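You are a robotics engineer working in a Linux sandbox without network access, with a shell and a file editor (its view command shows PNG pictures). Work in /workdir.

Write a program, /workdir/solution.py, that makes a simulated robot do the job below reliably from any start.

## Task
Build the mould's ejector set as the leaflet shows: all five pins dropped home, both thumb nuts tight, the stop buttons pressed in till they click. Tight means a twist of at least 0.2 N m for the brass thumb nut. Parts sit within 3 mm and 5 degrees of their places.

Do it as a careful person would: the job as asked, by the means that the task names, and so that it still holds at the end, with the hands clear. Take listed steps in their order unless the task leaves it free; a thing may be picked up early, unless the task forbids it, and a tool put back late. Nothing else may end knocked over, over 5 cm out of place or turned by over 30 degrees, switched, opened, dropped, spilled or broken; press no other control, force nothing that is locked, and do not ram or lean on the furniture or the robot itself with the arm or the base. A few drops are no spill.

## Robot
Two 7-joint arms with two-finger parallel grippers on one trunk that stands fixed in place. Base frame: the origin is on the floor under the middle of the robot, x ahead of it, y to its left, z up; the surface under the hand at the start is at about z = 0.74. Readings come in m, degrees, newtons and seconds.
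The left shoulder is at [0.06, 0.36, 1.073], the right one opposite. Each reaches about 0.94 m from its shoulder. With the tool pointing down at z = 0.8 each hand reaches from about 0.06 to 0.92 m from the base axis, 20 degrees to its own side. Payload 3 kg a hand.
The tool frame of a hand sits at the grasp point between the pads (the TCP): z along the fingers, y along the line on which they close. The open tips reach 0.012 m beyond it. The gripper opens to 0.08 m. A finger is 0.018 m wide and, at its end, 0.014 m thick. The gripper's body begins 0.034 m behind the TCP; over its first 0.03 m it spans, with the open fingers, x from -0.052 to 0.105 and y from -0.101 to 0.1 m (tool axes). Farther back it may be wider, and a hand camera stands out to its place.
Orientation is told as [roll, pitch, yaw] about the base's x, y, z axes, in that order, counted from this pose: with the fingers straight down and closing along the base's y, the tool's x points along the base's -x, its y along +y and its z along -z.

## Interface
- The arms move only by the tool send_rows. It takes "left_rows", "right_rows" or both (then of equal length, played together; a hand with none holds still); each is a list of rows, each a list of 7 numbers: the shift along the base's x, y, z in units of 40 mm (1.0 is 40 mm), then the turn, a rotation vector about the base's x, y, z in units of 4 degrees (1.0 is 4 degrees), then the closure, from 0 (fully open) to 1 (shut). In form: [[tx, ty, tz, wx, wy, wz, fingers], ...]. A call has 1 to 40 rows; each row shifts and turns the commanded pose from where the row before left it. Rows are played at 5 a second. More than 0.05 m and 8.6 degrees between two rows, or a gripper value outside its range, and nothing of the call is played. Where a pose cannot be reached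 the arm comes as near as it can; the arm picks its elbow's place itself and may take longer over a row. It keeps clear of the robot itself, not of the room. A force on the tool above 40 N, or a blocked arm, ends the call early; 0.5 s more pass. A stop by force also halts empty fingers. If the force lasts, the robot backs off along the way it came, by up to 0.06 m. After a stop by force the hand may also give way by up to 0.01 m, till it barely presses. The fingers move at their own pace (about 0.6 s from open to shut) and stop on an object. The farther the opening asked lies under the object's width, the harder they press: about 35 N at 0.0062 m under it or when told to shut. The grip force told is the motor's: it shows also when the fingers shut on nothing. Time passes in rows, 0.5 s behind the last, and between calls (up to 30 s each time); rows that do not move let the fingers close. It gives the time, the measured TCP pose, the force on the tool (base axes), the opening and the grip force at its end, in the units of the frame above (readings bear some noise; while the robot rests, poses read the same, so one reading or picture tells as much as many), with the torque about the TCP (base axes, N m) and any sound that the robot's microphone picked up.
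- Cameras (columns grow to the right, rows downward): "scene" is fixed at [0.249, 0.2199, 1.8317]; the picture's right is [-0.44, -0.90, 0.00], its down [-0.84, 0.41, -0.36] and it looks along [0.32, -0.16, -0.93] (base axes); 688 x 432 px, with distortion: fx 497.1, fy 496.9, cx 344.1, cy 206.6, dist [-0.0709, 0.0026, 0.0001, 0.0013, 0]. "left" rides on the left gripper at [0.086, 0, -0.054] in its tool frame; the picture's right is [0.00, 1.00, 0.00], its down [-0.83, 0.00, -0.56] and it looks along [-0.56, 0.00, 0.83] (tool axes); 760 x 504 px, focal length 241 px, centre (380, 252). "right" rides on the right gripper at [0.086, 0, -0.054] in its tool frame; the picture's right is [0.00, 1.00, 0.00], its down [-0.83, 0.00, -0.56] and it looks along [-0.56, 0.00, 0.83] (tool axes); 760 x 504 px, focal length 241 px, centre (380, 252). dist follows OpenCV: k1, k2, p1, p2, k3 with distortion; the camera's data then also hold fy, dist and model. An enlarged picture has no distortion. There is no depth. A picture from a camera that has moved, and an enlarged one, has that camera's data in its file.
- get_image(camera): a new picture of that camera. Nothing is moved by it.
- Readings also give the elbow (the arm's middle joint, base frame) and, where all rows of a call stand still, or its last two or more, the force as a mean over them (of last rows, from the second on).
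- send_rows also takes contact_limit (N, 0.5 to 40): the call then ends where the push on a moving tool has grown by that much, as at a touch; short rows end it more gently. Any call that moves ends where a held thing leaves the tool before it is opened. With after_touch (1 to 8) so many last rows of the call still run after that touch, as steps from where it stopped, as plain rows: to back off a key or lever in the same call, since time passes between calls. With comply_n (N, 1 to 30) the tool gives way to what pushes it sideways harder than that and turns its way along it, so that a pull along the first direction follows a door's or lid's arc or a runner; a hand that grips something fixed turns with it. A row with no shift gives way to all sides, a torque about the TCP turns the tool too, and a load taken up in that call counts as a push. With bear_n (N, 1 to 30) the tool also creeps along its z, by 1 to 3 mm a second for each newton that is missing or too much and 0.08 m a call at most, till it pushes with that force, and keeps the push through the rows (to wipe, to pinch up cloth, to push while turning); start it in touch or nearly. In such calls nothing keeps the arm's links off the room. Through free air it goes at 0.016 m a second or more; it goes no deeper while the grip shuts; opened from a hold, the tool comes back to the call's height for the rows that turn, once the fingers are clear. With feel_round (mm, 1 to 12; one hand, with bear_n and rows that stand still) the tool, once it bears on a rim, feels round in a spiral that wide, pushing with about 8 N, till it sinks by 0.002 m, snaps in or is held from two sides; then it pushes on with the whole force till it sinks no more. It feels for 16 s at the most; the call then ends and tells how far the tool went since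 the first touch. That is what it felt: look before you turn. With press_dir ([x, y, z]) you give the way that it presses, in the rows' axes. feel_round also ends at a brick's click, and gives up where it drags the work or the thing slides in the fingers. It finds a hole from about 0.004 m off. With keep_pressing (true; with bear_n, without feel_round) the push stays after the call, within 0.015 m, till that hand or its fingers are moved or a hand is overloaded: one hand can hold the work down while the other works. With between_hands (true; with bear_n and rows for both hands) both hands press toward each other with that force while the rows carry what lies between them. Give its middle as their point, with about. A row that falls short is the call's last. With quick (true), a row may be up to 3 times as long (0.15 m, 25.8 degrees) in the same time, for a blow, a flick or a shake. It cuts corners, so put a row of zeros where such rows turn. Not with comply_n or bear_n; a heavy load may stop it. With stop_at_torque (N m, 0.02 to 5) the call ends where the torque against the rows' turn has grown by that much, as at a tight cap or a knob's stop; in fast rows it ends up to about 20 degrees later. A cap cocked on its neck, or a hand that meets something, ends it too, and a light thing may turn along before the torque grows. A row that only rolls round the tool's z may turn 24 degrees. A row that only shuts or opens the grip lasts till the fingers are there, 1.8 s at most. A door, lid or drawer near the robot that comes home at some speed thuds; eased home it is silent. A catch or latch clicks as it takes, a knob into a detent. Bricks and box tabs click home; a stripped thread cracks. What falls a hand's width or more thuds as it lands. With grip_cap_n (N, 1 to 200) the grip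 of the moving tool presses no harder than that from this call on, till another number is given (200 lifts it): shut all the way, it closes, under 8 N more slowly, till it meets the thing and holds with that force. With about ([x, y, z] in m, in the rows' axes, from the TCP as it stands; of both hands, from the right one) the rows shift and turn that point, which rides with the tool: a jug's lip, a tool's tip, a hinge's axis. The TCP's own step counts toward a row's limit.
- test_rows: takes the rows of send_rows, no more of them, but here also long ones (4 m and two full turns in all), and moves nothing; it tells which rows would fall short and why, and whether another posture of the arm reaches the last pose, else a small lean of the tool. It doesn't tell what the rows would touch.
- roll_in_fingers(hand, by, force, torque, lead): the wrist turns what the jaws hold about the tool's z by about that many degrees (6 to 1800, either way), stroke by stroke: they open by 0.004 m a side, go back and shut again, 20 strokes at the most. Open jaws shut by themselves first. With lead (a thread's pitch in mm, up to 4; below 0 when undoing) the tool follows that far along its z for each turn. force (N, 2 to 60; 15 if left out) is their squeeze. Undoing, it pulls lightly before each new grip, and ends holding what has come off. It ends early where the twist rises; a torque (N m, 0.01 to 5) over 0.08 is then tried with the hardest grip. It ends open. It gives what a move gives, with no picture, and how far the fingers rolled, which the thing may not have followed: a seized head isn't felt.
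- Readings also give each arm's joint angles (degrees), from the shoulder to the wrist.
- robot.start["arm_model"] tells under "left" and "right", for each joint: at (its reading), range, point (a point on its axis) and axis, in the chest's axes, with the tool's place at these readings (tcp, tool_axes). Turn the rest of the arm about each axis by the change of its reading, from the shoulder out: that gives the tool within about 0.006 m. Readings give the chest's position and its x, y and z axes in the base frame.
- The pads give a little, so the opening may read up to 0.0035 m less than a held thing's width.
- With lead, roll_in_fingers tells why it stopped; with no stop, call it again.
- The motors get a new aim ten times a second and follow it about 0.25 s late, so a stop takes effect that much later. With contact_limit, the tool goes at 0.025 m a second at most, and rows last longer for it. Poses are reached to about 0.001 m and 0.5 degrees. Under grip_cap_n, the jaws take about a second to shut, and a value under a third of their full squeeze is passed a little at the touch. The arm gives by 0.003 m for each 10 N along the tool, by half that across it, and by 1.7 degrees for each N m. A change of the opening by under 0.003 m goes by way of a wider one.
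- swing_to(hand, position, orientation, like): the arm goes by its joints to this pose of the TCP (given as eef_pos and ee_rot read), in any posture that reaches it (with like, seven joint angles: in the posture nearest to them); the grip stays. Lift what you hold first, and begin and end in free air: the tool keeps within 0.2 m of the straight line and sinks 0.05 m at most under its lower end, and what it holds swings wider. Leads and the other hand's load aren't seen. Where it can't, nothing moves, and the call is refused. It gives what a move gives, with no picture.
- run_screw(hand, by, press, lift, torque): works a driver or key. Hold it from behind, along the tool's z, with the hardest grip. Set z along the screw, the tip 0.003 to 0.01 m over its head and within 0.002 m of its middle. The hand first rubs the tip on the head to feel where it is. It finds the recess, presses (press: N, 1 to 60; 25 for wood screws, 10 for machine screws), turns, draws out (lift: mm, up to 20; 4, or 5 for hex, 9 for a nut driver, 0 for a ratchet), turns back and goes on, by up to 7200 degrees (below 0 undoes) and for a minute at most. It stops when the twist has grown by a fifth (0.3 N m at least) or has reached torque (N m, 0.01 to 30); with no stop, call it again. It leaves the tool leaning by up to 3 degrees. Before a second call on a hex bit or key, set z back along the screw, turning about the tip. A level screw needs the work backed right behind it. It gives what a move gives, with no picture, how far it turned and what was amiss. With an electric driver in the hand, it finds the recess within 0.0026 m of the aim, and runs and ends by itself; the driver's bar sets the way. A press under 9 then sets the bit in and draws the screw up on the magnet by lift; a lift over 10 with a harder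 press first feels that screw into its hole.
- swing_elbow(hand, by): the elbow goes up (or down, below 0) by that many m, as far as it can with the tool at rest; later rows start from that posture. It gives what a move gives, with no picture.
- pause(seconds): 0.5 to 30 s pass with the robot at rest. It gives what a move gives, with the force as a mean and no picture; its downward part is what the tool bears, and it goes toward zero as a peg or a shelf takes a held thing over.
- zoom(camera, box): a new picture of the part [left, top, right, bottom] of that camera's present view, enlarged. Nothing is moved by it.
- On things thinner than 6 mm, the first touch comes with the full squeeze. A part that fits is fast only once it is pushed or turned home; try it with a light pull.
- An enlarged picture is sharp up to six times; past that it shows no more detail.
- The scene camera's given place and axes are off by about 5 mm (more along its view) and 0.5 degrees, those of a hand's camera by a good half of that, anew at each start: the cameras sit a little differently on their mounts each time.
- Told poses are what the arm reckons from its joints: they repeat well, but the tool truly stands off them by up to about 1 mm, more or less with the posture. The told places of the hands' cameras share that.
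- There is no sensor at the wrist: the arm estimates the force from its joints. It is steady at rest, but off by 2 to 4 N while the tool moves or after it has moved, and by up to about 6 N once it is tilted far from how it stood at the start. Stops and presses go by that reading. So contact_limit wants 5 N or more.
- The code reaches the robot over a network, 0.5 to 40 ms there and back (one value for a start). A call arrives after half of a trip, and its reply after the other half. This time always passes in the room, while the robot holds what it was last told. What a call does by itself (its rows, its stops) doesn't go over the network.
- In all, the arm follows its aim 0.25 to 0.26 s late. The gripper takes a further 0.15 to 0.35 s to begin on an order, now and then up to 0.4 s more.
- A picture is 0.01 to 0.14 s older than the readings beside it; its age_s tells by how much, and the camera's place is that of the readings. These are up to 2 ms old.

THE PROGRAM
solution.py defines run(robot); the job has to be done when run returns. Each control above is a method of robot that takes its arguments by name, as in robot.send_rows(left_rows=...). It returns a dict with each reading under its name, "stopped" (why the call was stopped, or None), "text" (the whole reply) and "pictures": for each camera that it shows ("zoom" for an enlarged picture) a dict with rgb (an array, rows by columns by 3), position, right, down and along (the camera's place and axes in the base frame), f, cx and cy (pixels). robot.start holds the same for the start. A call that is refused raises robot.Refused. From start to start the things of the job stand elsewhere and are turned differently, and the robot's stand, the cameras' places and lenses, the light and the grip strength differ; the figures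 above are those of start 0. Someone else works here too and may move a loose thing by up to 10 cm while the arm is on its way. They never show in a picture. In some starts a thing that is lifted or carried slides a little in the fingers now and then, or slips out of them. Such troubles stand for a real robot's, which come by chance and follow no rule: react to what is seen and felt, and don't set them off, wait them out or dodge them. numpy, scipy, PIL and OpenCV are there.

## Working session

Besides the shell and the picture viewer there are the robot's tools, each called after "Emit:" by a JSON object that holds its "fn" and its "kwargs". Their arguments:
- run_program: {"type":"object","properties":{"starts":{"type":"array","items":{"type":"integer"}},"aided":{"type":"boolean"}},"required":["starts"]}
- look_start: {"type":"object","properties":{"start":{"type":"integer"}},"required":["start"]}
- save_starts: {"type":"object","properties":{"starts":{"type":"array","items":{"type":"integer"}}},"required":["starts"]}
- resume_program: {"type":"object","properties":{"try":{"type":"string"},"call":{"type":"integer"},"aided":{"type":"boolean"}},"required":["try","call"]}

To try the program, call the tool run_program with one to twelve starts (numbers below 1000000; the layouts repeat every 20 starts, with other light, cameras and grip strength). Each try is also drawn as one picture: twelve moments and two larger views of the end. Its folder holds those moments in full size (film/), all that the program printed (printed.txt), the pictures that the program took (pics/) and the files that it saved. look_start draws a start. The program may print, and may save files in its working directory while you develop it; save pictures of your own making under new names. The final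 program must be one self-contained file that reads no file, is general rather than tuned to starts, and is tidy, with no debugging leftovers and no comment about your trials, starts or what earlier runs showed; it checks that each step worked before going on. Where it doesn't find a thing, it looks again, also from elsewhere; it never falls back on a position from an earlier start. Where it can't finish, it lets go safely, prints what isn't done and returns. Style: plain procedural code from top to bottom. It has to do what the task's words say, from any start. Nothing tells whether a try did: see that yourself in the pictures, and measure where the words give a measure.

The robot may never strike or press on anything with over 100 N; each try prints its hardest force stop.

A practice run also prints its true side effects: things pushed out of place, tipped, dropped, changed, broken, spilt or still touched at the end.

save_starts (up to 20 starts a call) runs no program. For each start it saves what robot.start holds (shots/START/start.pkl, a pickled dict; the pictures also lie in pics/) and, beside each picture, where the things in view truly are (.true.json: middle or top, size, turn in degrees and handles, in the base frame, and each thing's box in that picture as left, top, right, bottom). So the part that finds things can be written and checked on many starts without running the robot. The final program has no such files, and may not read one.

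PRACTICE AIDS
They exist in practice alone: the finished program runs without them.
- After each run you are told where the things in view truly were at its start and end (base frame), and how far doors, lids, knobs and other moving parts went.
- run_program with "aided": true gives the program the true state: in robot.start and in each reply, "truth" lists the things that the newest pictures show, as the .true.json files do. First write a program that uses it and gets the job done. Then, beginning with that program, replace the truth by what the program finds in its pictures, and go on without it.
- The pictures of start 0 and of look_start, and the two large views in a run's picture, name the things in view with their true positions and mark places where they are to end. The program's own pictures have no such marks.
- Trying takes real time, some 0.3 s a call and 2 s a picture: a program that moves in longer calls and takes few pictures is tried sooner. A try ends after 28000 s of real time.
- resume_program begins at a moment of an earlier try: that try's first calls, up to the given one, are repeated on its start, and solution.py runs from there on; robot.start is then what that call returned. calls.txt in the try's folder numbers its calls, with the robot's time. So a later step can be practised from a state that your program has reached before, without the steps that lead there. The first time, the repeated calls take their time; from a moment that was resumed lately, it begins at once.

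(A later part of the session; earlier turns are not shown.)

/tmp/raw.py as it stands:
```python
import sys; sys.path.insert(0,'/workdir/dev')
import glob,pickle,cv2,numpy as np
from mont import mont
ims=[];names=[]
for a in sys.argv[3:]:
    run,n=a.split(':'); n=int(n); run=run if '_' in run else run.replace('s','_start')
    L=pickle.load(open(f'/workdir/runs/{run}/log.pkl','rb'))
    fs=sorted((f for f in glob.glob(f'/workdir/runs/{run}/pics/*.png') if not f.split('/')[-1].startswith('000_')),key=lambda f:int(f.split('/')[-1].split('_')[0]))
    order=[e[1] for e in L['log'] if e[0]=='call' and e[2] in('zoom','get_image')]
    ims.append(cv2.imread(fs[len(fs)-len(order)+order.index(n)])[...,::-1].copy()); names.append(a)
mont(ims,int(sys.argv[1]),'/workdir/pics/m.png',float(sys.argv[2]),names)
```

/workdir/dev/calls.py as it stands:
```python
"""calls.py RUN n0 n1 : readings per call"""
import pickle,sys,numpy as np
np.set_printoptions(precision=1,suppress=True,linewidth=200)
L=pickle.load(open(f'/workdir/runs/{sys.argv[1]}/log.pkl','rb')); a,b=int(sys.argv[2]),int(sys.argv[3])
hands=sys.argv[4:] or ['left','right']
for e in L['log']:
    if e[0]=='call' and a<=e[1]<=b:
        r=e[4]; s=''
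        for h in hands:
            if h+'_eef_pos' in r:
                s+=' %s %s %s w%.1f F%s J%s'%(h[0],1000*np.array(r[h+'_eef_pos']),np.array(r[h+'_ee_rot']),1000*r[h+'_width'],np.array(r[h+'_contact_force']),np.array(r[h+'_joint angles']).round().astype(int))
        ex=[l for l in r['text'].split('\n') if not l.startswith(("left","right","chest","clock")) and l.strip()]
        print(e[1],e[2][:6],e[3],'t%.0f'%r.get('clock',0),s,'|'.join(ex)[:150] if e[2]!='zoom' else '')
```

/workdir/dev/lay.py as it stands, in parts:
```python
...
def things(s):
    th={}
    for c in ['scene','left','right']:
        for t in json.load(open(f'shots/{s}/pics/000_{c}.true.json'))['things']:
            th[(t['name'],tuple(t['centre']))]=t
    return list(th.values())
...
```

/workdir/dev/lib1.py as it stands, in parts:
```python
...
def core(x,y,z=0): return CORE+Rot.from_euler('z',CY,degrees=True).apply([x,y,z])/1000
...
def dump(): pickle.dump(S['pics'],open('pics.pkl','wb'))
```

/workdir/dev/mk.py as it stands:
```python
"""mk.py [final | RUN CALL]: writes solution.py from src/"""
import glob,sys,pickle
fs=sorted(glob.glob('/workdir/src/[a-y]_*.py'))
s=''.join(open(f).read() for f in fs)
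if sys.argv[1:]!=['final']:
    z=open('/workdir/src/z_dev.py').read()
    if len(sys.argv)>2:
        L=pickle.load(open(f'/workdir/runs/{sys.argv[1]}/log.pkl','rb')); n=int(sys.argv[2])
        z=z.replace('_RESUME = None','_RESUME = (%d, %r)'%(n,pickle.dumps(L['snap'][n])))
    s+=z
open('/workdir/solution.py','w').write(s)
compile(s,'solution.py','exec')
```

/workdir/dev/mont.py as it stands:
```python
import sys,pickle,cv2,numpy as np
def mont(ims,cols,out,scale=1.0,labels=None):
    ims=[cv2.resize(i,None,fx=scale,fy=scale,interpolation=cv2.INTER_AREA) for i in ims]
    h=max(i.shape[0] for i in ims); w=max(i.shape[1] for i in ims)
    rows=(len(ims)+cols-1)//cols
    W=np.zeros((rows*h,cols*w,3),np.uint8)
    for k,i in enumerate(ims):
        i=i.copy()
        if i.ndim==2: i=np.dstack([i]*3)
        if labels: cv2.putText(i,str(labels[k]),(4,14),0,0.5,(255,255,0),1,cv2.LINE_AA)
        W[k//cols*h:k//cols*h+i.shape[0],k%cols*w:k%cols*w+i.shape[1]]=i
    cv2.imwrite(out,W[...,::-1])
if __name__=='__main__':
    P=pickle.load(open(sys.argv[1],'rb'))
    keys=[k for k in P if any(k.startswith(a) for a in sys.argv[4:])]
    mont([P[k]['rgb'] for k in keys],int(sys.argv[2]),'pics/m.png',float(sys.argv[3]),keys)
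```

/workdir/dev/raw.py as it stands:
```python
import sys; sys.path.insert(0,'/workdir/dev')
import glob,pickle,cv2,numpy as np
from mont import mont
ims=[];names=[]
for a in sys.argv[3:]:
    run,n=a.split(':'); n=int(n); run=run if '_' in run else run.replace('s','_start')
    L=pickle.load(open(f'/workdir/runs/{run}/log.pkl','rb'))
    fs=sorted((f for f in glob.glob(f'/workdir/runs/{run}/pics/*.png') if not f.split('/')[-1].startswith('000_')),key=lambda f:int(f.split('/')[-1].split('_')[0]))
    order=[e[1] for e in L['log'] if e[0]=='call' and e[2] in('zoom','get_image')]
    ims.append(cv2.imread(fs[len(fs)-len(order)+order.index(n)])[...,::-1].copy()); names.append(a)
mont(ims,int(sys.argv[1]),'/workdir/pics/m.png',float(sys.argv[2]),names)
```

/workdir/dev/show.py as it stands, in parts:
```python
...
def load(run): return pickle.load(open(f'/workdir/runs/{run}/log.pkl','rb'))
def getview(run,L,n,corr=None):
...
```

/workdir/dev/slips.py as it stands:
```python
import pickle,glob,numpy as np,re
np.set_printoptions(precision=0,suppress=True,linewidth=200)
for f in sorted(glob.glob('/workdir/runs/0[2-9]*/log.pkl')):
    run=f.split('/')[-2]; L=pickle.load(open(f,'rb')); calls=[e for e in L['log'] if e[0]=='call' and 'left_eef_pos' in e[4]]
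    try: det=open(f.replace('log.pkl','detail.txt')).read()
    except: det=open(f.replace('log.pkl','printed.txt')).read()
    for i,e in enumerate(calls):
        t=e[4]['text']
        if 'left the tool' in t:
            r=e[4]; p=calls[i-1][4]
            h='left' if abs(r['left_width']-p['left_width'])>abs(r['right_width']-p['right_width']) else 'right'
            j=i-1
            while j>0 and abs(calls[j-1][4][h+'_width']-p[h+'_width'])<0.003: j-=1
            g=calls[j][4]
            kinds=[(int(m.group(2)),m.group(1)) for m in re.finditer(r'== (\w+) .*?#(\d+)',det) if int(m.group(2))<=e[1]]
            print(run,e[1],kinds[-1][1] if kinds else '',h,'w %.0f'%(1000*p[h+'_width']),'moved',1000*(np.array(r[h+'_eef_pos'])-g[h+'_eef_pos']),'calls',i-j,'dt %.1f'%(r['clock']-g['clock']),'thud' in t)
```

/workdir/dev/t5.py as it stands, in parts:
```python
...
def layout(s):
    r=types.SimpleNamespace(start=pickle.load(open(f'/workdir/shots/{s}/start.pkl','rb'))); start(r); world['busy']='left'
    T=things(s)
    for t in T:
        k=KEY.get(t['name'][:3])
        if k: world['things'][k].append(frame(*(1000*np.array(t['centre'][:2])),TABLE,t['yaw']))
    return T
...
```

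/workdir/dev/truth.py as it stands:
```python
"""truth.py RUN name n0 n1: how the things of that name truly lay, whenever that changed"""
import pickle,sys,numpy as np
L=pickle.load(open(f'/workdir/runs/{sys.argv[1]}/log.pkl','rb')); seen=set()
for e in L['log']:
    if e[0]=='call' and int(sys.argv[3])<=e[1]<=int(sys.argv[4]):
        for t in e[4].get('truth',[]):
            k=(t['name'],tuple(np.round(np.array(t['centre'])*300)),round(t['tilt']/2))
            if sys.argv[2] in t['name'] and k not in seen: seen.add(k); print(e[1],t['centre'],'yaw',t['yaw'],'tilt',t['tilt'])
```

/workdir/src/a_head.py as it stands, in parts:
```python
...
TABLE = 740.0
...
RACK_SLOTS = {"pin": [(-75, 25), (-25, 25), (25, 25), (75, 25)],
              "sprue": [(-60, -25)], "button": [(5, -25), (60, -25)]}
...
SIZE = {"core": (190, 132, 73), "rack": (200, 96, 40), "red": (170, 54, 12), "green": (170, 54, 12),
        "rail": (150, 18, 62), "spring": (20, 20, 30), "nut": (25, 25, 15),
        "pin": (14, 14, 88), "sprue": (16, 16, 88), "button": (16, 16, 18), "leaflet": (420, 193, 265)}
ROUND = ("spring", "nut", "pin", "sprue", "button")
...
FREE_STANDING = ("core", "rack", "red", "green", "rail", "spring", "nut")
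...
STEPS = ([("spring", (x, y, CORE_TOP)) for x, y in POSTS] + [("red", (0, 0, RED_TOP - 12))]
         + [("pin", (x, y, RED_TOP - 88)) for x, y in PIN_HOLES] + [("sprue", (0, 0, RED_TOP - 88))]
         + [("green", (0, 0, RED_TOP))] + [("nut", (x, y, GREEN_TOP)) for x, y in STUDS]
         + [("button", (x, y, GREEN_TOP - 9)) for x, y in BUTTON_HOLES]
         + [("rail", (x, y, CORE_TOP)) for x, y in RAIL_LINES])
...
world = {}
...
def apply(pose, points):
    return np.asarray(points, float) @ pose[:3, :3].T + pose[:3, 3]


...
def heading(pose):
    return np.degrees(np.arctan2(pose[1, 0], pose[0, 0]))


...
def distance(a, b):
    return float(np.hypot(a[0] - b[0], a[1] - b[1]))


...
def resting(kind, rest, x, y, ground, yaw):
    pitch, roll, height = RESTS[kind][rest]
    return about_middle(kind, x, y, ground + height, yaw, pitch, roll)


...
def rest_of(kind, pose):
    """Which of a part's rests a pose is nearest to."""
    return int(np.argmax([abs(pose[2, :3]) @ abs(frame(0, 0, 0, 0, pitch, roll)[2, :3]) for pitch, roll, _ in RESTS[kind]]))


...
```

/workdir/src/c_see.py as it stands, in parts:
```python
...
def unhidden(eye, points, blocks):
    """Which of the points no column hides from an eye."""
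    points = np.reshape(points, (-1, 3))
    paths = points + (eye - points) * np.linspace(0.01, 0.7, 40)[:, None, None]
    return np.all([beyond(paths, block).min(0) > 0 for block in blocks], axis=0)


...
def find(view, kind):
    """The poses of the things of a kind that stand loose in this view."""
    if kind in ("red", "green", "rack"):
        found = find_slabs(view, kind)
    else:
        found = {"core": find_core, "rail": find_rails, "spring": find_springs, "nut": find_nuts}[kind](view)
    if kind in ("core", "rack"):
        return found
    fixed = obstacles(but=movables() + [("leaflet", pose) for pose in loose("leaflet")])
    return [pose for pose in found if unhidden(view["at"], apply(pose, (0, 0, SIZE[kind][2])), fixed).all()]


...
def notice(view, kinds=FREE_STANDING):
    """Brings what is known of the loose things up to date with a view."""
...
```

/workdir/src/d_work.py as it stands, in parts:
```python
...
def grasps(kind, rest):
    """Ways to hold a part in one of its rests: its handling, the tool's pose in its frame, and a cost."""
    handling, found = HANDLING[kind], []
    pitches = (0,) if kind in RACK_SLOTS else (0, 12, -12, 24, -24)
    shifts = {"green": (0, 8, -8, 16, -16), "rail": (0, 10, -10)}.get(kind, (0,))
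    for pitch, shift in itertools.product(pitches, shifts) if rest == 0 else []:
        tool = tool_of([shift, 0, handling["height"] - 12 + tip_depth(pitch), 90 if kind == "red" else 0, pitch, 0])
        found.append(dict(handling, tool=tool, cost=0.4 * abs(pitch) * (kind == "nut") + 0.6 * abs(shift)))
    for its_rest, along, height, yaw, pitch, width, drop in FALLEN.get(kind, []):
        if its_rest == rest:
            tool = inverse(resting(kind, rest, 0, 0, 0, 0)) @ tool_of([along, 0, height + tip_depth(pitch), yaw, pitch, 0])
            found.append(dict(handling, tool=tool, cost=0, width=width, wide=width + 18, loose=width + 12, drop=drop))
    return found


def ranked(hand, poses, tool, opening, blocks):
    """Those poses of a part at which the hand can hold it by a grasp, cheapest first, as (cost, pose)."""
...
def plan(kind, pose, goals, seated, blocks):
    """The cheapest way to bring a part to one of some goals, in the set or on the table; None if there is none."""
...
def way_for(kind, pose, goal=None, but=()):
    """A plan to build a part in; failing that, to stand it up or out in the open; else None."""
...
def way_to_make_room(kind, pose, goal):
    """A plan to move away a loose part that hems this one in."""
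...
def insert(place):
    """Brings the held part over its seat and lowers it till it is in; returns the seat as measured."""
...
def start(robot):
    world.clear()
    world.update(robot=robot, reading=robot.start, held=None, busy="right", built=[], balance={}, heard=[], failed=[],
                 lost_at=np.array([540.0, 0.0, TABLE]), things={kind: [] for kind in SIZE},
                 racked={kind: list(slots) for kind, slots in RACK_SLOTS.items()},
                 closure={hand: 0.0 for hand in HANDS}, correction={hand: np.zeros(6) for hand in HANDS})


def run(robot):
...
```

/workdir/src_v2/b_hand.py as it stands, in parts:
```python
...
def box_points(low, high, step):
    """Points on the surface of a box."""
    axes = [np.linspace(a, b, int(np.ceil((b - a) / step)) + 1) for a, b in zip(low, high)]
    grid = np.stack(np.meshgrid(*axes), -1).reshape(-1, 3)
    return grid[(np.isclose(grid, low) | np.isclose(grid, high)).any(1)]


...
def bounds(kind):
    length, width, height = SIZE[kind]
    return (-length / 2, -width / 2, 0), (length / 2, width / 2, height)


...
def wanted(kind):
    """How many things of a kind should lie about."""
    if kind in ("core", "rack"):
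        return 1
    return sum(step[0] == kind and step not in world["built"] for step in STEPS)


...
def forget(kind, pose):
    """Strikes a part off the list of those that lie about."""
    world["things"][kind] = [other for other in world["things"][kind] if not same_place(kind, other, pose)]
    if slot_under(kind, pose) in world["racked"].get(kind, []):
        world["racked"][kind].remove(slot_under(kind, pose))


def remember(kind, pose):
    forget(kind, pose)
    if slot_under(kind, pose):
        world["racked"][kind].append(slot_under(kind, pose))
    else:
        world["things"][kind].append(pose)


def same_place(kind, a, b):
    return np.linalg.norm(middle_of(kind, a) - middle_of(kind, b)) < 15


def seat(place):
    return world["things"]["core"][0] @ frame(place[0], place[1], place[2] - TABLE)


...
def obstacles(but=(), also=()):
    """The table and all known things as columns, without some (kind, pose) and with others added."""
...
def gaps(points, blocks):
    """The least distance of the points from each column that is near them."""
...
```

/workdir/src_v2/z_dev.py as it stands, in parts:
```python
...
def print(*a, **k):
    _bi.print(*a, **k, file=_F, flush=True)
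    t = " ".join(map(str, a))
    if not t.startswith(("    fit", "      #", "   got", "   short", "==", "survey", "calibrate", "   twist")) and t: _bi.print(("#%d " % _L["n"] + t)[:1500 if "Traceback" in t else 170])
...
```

View /workdir/pics/m.png

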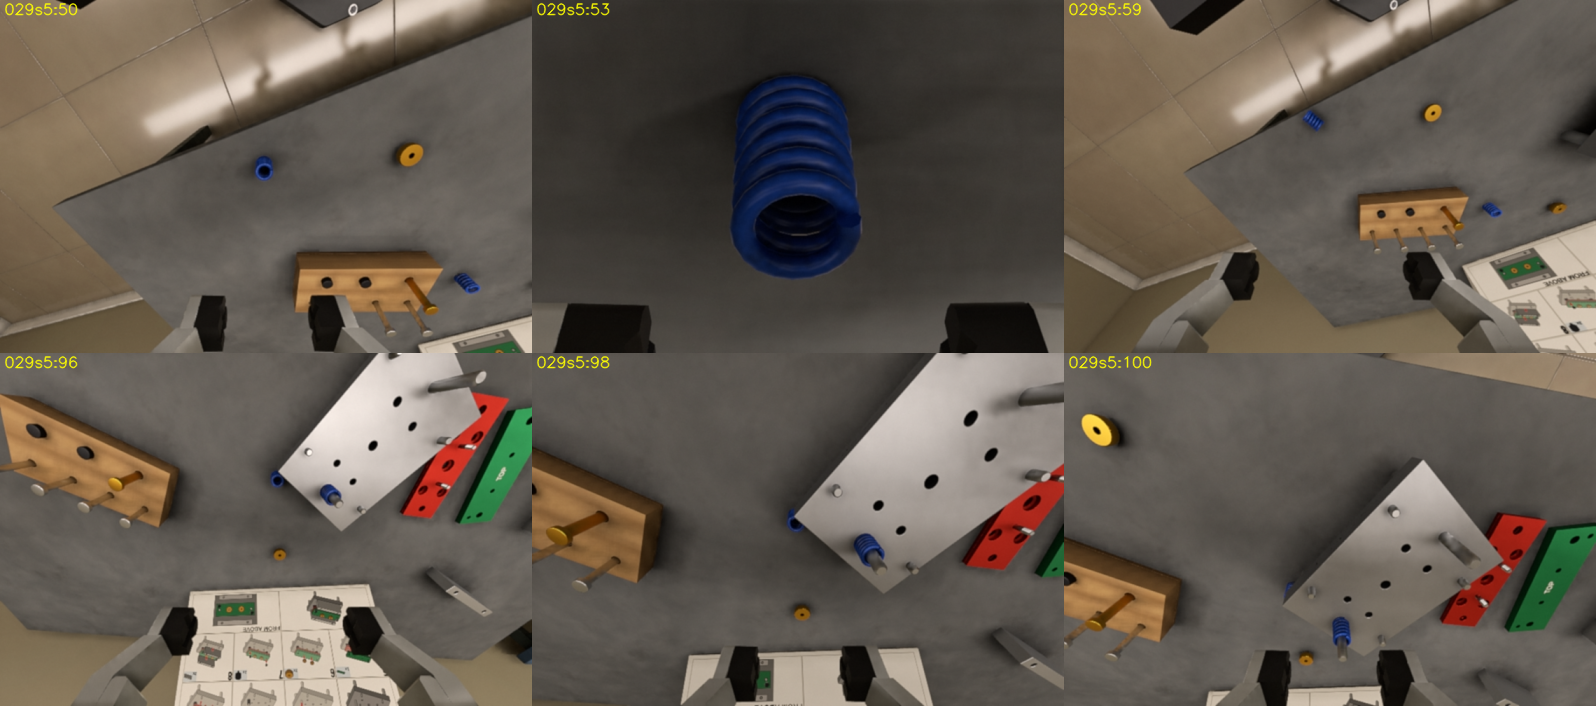

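```bash
cd /workdir && python3 dev/calls.py 029_start5 52 58 right; python3 dev/truth.py 029_start5 spring 50 59 | cut -c1-250;  python3 dev/calls.py 029_start10 33 40 right; python3 dev/truth.py 029_start10 spring 33 41 | cut -c1-250; grep "#5[4-7]" runs/029_start5/detail.txt | cut -c1-300; grep "#3[6-9]" runs/029_start10/detail.txt | cut -c1-300; python3 dev/slips.py | tail -5
```

```text
52 send_r {} t80  r [ 367.  -358.   799.3] [  0.2   0.  -20. ] w38.2 F[2.6 1.4 0.6] J[ 34   5 -27 170  26   6   2] 
53 zoom {'camera': 'right', 'box': [305, 225, 469, 334]} t0  
54 send_r {} t82  r [ 366.2 -357.5  788.3] [ -0.2   0.3 -20. ] w38.2 F[2.1 2.8 2.6] J[ 29   8 -18 169  36   4  -5] 
55 send_r {'contact_limit': 8} t83  r [ 366.6 -357.6  767.5] [  0.2   0.  -20.1] w38.2 F[1.2 1.2 1.7] J[ 13  14   0 165  51   0 -18] 
56 send_r {} t85  r [ 366.5 -357.5  767.6] [  0.2   0.  -20.1] w18.3 F[1.4 1.4 2. ] J[ 13  14   0 165  51   0 -18] 
57 send_r {} t86  r [ 366.6 -357.9  792.6] [  0.2   0.  -20.1] w0.0 F[ 2.6 -0.9 -2.3] J[ 30   7 -20 169  34   5  -3] 
58 send_r {} t88  r [ 366.1 -357.5 1019.8] [ -0.1  -0.2 -24.6] w79.7 F[ 2.1 -1.6  0.5] J[ 30 -47 -30 163 -25  62  45] 
50 [0.367, -0.358, 0.755] yaw 85.0 tilt 0
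50 [0.657, -0.11, 0.755] yaw -137.0 tilt 0
57 [0.342, -0.372, 0.749] yaw 116.0 tilt 90
33 zoom {'camera': 'right', 'box': [296, 228, 456, 335]} t0  
34 send_r {} t61  r [ 659.4 -130.6  788.2] [ -0.2   0.  -10.3] w37.8 F[0.  0.3 0.3] J[ 24  40  -3 105   3  35  29] 
35 send_r {} t62  r [ 660.7 -131.2  788.2] [ -0.2   0.  -10.3] w37.8 F[-0.7 -0.1  1.7] J[ 24  40  -3 105   3  35  29] 
36 send_r {} t63  r [ 659.5 -130.7  788.2] [ -0.2   0.  -10.3] w37.8 F[ 1.4 -1.6  0. ] J[ 24  40  -3 105   3  35  29] 
37 send_r {'contact_limit': 8} t65  r [ 660.  -131.4  768. ] [  0.3   0.3 -10.3] w37.8 F[-0.3 -0.1  2.4] J[ 23  42  -2 104   4  34  29] 
38 send_r {} t66  r [ 660.1 -131.4  768.1] [ 0.3  0.3 -9.8] w19.2 F[-0.2 -0.1  1.2] J[ 23  42  -2 104   4  34  28] 
39 send_r {} t67  r [ 659.8 -131.6  792.6] [ 0.3  0.3 -9.8] w0.0 F[ 0.6  0.1 -0.3] J[ 23  39  -2 105   3  36  28] 
40 send_r {} t69  r [ 660.4 -131.8 1020.5] [ 0.  -0.3 -4.3] w80.0 F[ 0.3 -0.2 -0.4] J[ 23  19  -2 101   1  60  25] 
33 [0.451, -0.272, 0.755] yaw 32.0 tilt 0
33 [0.66, -0.131, 0.755] yaw -136.0 tilt 0
39 [0.659, -0.157, 0.749] yaw 179.0 tilt 90
   search #57 spring [ 367. -358.  780.]
   search #39 spring [ 660. -132.  780.]
024_start36 37 spring right w 18 moved [-58. 200. 139.] calls 2 dt 4.5 False
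025_start22 201 spring right w 18 moved [ 79. 233. 137.] calls 2 dt 4.7 True
025_start39 615 rail left w 18 moved [ -74. -384.   99.] calls 2 dt 5.1 True
026_start33 84 red left w 60 moved [ 20. -23. 136.] calls 2 dt 3.2 False
029_start13 120 rail left w 18 moved [   7. -209.  174.] calls 2 dt 4.6 True
```

```bash
cd /workdir && grep -H "slipped out" runs/02[4-9]*/printed.txt | cut -c1-120; echo; grep -c "got plan.*spring" runs/02[4-9]*/detail.txt | awk -F: '{s+=$2} END {print "spring grasps", s}'; cat dev/t5.py | head -30
```

```text
runs/024_start26/printed.txt:#75    SLIP #75 the red slipped out of the fingers [542. 160. 794. -89.   0.  -0.] [491. -3
runs/024_start26/printed.txt:#78 Trying again: the red slipped out of the fingers
runs/024_start32/printed.txt:#78    SLIP #78 the red slipped out of the fingers [690. 191. 794. -87.   0.   0.] [690. 18
runs/024_start32/printed.txt:#81 Trying again: the red slipped out of the fingers
runs/024_start36/printed.txt:#37    SLIP #37 the spring slipped out of the fingers [ 620. -343.  793.   10.   -0.    0.]
runs/024_start36/printed.txt:#40 Trying again: the spring slipped out of the fingers
runs/025_start22/printed.txt:#201    SLIP #201 the spring slipped out of the fingers [ 529. -459.  793.    0.    0.    0
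runs/025_start22/printed.txt:#204 Trying again: the spring slipped out of the fingers
runs/025_start34/printed.txt:#591    SLIP #591 the rail slipped out of the fingers [309. 511. 803.  50.  12.   0.] [309.
runs/025_start34/printed.txt:#594 Trying again: the rail slipped out of the fingers
runs/025_start39/printed.txt:#615    SLIP #615 the rail slipped out of the fingers [654. 471. 826.  15.  -0.   0.] [580.
runs/025_start39/printed.txt:#618 Trying again: the rail slipped out of the fingers
runs/025_start39/printed.txt:#636    SLIP #636 the rail slipped out of the fingers [607. 232. 801. -18.  -0.  -0.] [608.
runs/025_start39/printed.txt:#639 Trying again: the rail slipped out of the fingers
runs/026_start33/printed.txt:#84 Trying again: the red slipped out of the fingers
runs/027_start30/printed.txt:#438 Trying again: the rail slipped out of the fingers
runs/028_start5/printed.txt:#320 Trying again: the rail slipped out of the fingers
runs/029_start10/printed.txt:#39 Trying again: the spring slipped out of the fingers
runs/029_start13/printed.txt:#120 Trying again: the rail slipped out of the fingers
runs/029_start13/printed.txt:#132 Trying again: the rail slipped out of the fingers
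runs/029_start5/printed.txt:#57 Trying again: the spring slipped out of the fingers

spring grasps 107
"""offline planning on the 20 layouts"""
import sys,time,types; sys.path.insert(0,'/workdir/dev')
from show import *
from lay import things
KEY={'die':'spring','bra':'nut','red':'red','gre':'green','spa':'rail','mou':'core'}
def layout(s):
    r=types.SimpleNamespace(start=pickle.load(open(f'/workdir/shots/{s}/start.pkl','rb'))); start(r); world['busy']='left'
    T=things(s)
    for t in T:
        k=KEY.get(t['name'][:3])
        if k: world['things'][k].append(frame(*(1000*np.array(t['centre'][:2])),TABLE,t['yaw']))
    return T
if __name__=='__main__':
  snaps={}
  for f in sorted(glob.glob('/workdir/runs/0[12]*/log.pkl')):
    s=int(f.split('start')[1].split('/')[0])%20; L=pickle.load(open(f,'rb'))
    if L.get('snap'): snaps[s]=L['snap'][min(L['snap'])]
  pickle.dump(snaps,open('/workdir/dev/layouts.pkl','wb')); print(sorted(snaps))
  for s in sorted(snaps):
    layout(s); world['things']=snaps[s]['things']; out=[]; t0=time.time()
    for kind,place in STEPS:
        goal=seat(place)
        if not loose(kind): out.append(kind+'?'); continue
        options=[(way_for(kind,p,goal),p) for p in loose(kind)]
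        options.sort(key=lambda o: np.inf if o[0] is None else o[0]['cost'])
        if kind=='rail': options.sort(key=lambda o: way_for(kind,o[1],also=[(kind,goal)]) is not None)
        w,p=options[0]
        out.append(kind[:3]+':'+('NONE' if w is None else w['hand'][0]+'%.0f'%w['cost']+('ASIDE' if w['goals'] else '')))
        forget(kind,p); world['built'].append((kind,place))
        if w: world['busy']=w['hand']
```

```bash
cd /workdir && cat > dev/t10.py <<'EOF'
"""replays the surveys of logged runs and compares with the true layout"""
import sys,types,time; sys.path.insert(0,'/workdir/dev')
from show import *
from lay import things
from multiprocessing import Pool
KEY={'die':'spring','bra':'nut','red':'red','gre':'green','spa':'rail','mou':'core'}
def one(run):
    s=int(run.split('start')[1])%20; L=load(run)
    if not L.get('snap'): return
    start(types.SimpleNamespace(start={}))
    n1=min(L['snap']); ns=[e[1] for e in L['log'] if e[0]=='call' and e[2]=='get_image' and e[1]<n1][:4]
    views=[getview(run,L,n) for n in ns]
    world['things']['leaflet']=L['snap'][n1]['things']['leaflet']
    for kinds in (FREE_STANDING[:2],FREE_STANDING[2:]):
        for v in views: notice(v,kinds)
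    T=[(KEY[t['name'][:3]],1000*np.array(t['centre'][:2])) for t in things(s) if t['name'][:3] in KEY]
    out=[]
    for k in KEY.values():
        if len(world['things'][k])<wanted(k): out.append('short of '+k)
        tk=[c for kk,c in T if kk==k]
        if len(tk)==wanted(k):
            for v in views:
                for p in (find(v,k) if k!='core' else []):
                    if min(distance(p[:,3],c) for c in tk)>25: out.append('phantom %s %s'%(k,p[:2,3].round()))
    return run,out
if __name__=='__main__':
    runs=[r.split('/')[-1] for r in sorted(glob.glob(sys.argv[1]))]
    with Pool(6) as p:
        R=[r for r in p.map(one,runs) if r]
    print(len(R),'runs')
    for r,o in R:
        if o: print(r,o)
EOF
nproc; time python3 dev/t10.py '/workdir/runs/02[4-9]_*'
```

```text
2
52 runs
029_start5 ['phantom rail [469.  28.]']
real	2m24.207s
user	4m16.603s
sys	0m26.981s
```

```bash
cd /workdir && python3 - <<'EOF'
def sub(f,a,b):
    s=open(f).read(); assert s.count(a)==1,(f,a,s.count(a)); open(f,'w').write(s.replace(a,b))
A,B,C,D=['src/%s.py'%n for n in ('a_head','b_hand','c_see','d_work')]
sub(C,"""    return [pose for pose in found if unhidden(view["at"], apply(pose, (0, 0, SIZE[kind][2])), fixed).all()]""",
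"""    top = [(share * SIZE[kind][0], 0, SIZE[kind][2]) for share in (-0.367, 0, 0.367)]
    return [pose for pose in found if unhidden(view["at"], apply(pose, top), fixed).all()]""")
sub(D,"""    pitches = (0,) if kind in RACK_SLOTS else (0, 12, -12, 24, -24)
""","""    pitches = (0,) if kind in RACK_SLOTS else (0, 12, -12, 24, -24) + (36, 48) * (kind in ROUND)
""")
EOF
time python3 dev/t10.py '/workdir/runs/02[79]_*'; python3 dev/raw.py 2 1 029s5:4 029s5:2
```

```text
22 runs
real	0m59.122s
user	1m45.200s
sys	0m11.106s
Traceback (most recent call last):
  File "/workdir/dev/raw.py", line 10, in <module>
    ims.append(cv2.imread(fs[len(fs)-len(order)+order.index(n)])[...,::-1].copy()); names.append(a)
                                                ~~~~~~~~~~~^^^
ValueError: 4 is not in list
```

View /workdir/pics/m.png

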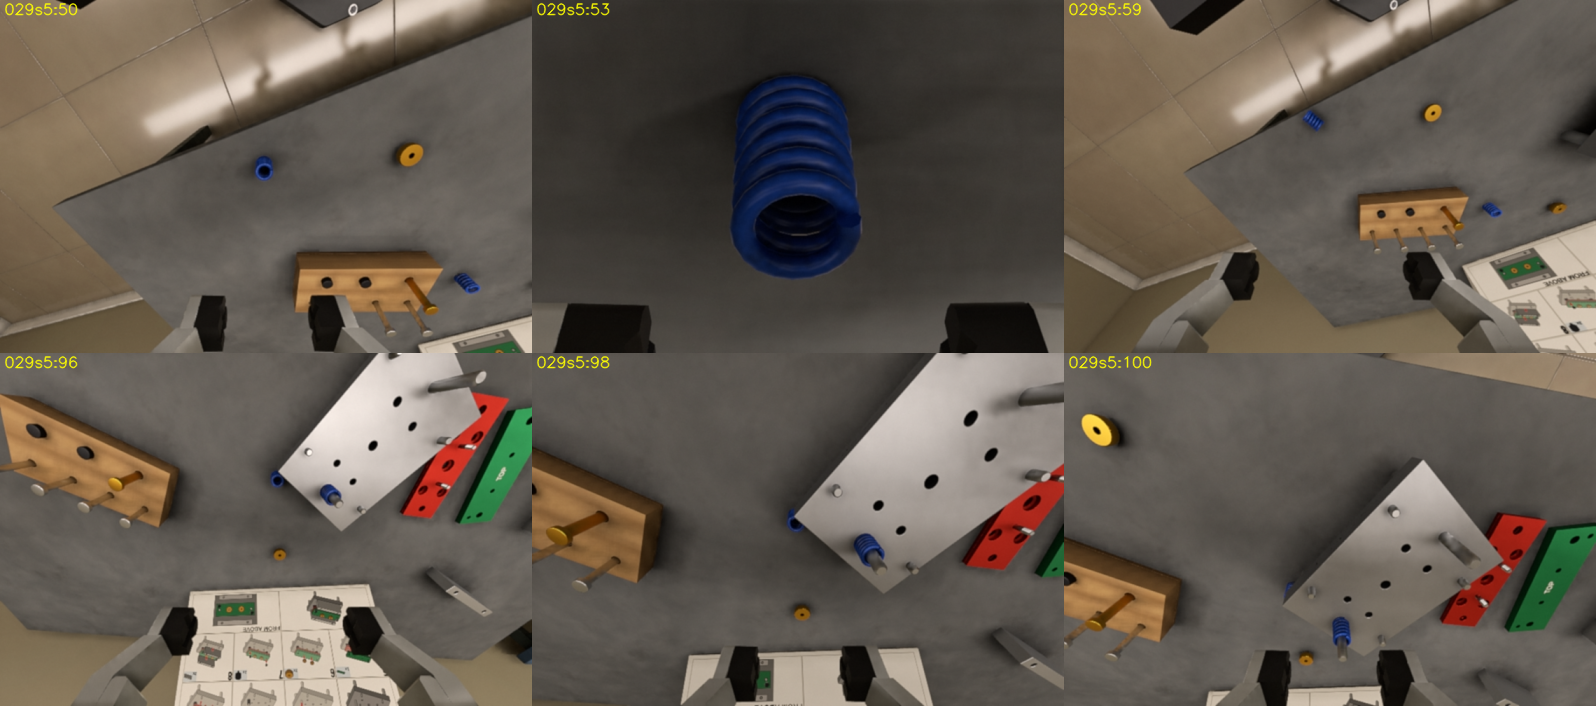

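```bash
cd /workdir && cat > dev/t11.py <<'EOF'
"""feasibility for parts moved at random by up to 100 mm (mode m) or dropped on the way (mode d)"""
import sys; sys.path.insert(0,'/workdir/dev')
from t5 import *
import copy,collections
from multiprocessing import Pool
snaps=pickle.load(open('/workdir/dev/layouts.pkl','rb'))
def case(a):
    kind,n,rest,mode,s,k=a; rng=np.random.default_rng(s*100+k)
    layout(s); world['things']=copy.deepcopy(snaps[s]['things']); world['built']=STEPS[:n]
    for kk,_ in STEPS[:n]: world['things'][kk]=[]; world['racked'][kk]=[]
    p0=world['things'][kind].pop(k%len(world['things'][kind])); core=world['things']['core'][0]
    for _ in range(200):
        if mode=='m': a=rng.uniform(0,6.28); c=p0[:2,3]+rng.uniform(50,100)*np.array([np.cos(a),np.sin(a)]); yaw=heading(p0)+rng.uniform(-20,20)
        else: c=p0[:2,3]+(core[:2,3]-p0[:2,3])*rng.uniform(0,.9)+rng.normal(0,25,2); yaw=rng.uniform(0,360)
        p=resting(kind,rest,*c,TABLE,yaw)
        if gaps(apply(p,box_points(*bounds(kind),8)),obstacles()[1:]).min()>(5 if mode=='m' else 1): break
    seq=[]; remember(kind,p); gap=gaps(apply(p,box_points(*bounds(kind),8)),obstacles([(kind,p)])[1:]).min()
    for it in range(5):
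        try: w=way_for(kind,p,seat(STEPS[n][1])) or way_to_make_room(kind,p,seat(STEPS[n][1]))
        except Trouble: seq.append('X'); break
        if not w['goals']: seq.append('in'); break
        goal=ranked(w['hand'],w['goals'],w['tool'],w['loose'],obstacles([(w['kind'],w['pose'])]))[0][1]
        mine=w['kind']==kind and same_place(kind,w['pose'],p)
        forget(w['kind'],w['pose']); remember(w['kind'],goal)
        if mine: p=goal
        seq.append('r%d'%rest_of(kind,goal) if mine else 'other')
    return ' '.join(seq),(s,k,round(gap),tuple(np.round(c).astype(int).tolist()))
if __name__=='__main__':
  with Pool(2) as P:
    for spec in sys.argv[2:]:
        kind,rest,mode=spec.split(':'); n=[s[0] for s in STEPS].index(kind); t0=time.time()
        R=P.map(case,[(kind,n,int(rest),mode,s,k) for s in sorted(snaps) for k in range(int(sys.argv[1]))])
        print(spec,collections.Counter(r[0] for r in R).most_common(),'%.0fs'%(time.time()-t0)); print('    ',[r[1] for r in R if 'X' in r[0]],flush=True)
EOF
timeout 570 python3 dev/t11.py 4 spring:0:m nut:0:m red:0:m green:0:m rail:0:m spring:0:d rail:0:d red:0:d
```

```text
multiprocessing.pool.RemoteTraceback: 
"""
Traceback (most recent call last):
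  File "/workdir/dev/t11.py", line 11, in case
    p0=world['things'][kind].pop(k%len(world['things'][kind])); core=world['things']['core'][0]
                                 ~^~~~~~~~~~~~~~~~~~~~~~~~~~~
ZeroDivisionError: integer modulo by zero
"""

The above exception was the direct cause of the following exception:

Traceback (most recent call last):
  File "/workdir/dev/t11.py", line 32, in <module>
    R=P.map(case,[(kind,n,int(rest),mode,s,k) for s in sorted(snaps) for k in range(int(sys.argv[1]))])
ZeroDivisionError: integer modulo by zero
```

```bash
cd /workdir && python3 - <<'EOF'
import pickle,glob
snaps={}
for f in sorted(glob.glob('/workdir/runs/0[12]*/log.pkl')):
    s=int(f.split('start')[1].split('/')[0])%20; L=pickle.load(open(f,'rb'))
    if L.get('snap'):
        w=L['snap'][min(L['snap'])]; t=w['things']
        if [len(t.get(k,[])) for k in ('core','rack','red','green','rail','spring','nut','leaflet')]==[1,1,1,1,2,2,2,1] and not w['built']: snaps[s]=w
print(sorted(snaps)); pickle.dump(snaps,open('/workdir/dev/layouts.pkl','wb'))
EOF
timeout 560 python3 dev/t11.py 4 spring:0:m nut:0:m red:0:m green:0:m rail:0:m spring:0:d rail:0:d red:0:d
```

```text
[0, 1, 2, 3, 4, 5, 6, 7, 8, 9, 10, 11, 12, 13, 14, 15, 16, 17, 18, 19]
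spring:0:m [('in', 77), ('X', 3)] 37s
     [(4, 1, 6, (569, -126)), (16, 2, 19, (552, -85)), (17, 0, 11, (770, -357))]
nut:0:m [('in', 79), ('X', 1)] 13s
     [(6, 3, 49, (653, -26))]
red:0:m [('in', 79), ('X', 1)] 1s
     [(19, 1, 10, (627, 121))]
green:0:m [('in', 75), ('other in', 4), ('X', 1)] 5s
     [(17, 3, 9, (386, -48))]
rail:0:m [('in', 78), ('X', 2)] 3s
     [(8, 2, 21, (719, 303)), (16, 2, 99, (910, 365))]
spring:0:d [('in', 75), ('X', 4), ('other in', 1)] 46s
     [(3, 0, 2, (529, -70)), (11, 1, 23, (681, -123)), (13, 3, 8, (436, -158)), (17, 2, 23, (642, -174))]
rail:0:d [('in', 76), ('X', 4)] 7s
     [(7, 3, 12, (409, 121)), (9, 1, 4, (361, 80)), (18, 0, 4, (489, 3)), (18, 3, 10, (406, 16))]
red:0:d [('in', 78), ('X', 2)] 2s
     [(2, 0, 2, (548, 177)), (3, 3, 14, (663, 113))]
```

```bash
cd /workdir && python3 dev/mk.py
```

```text
(no output)
```

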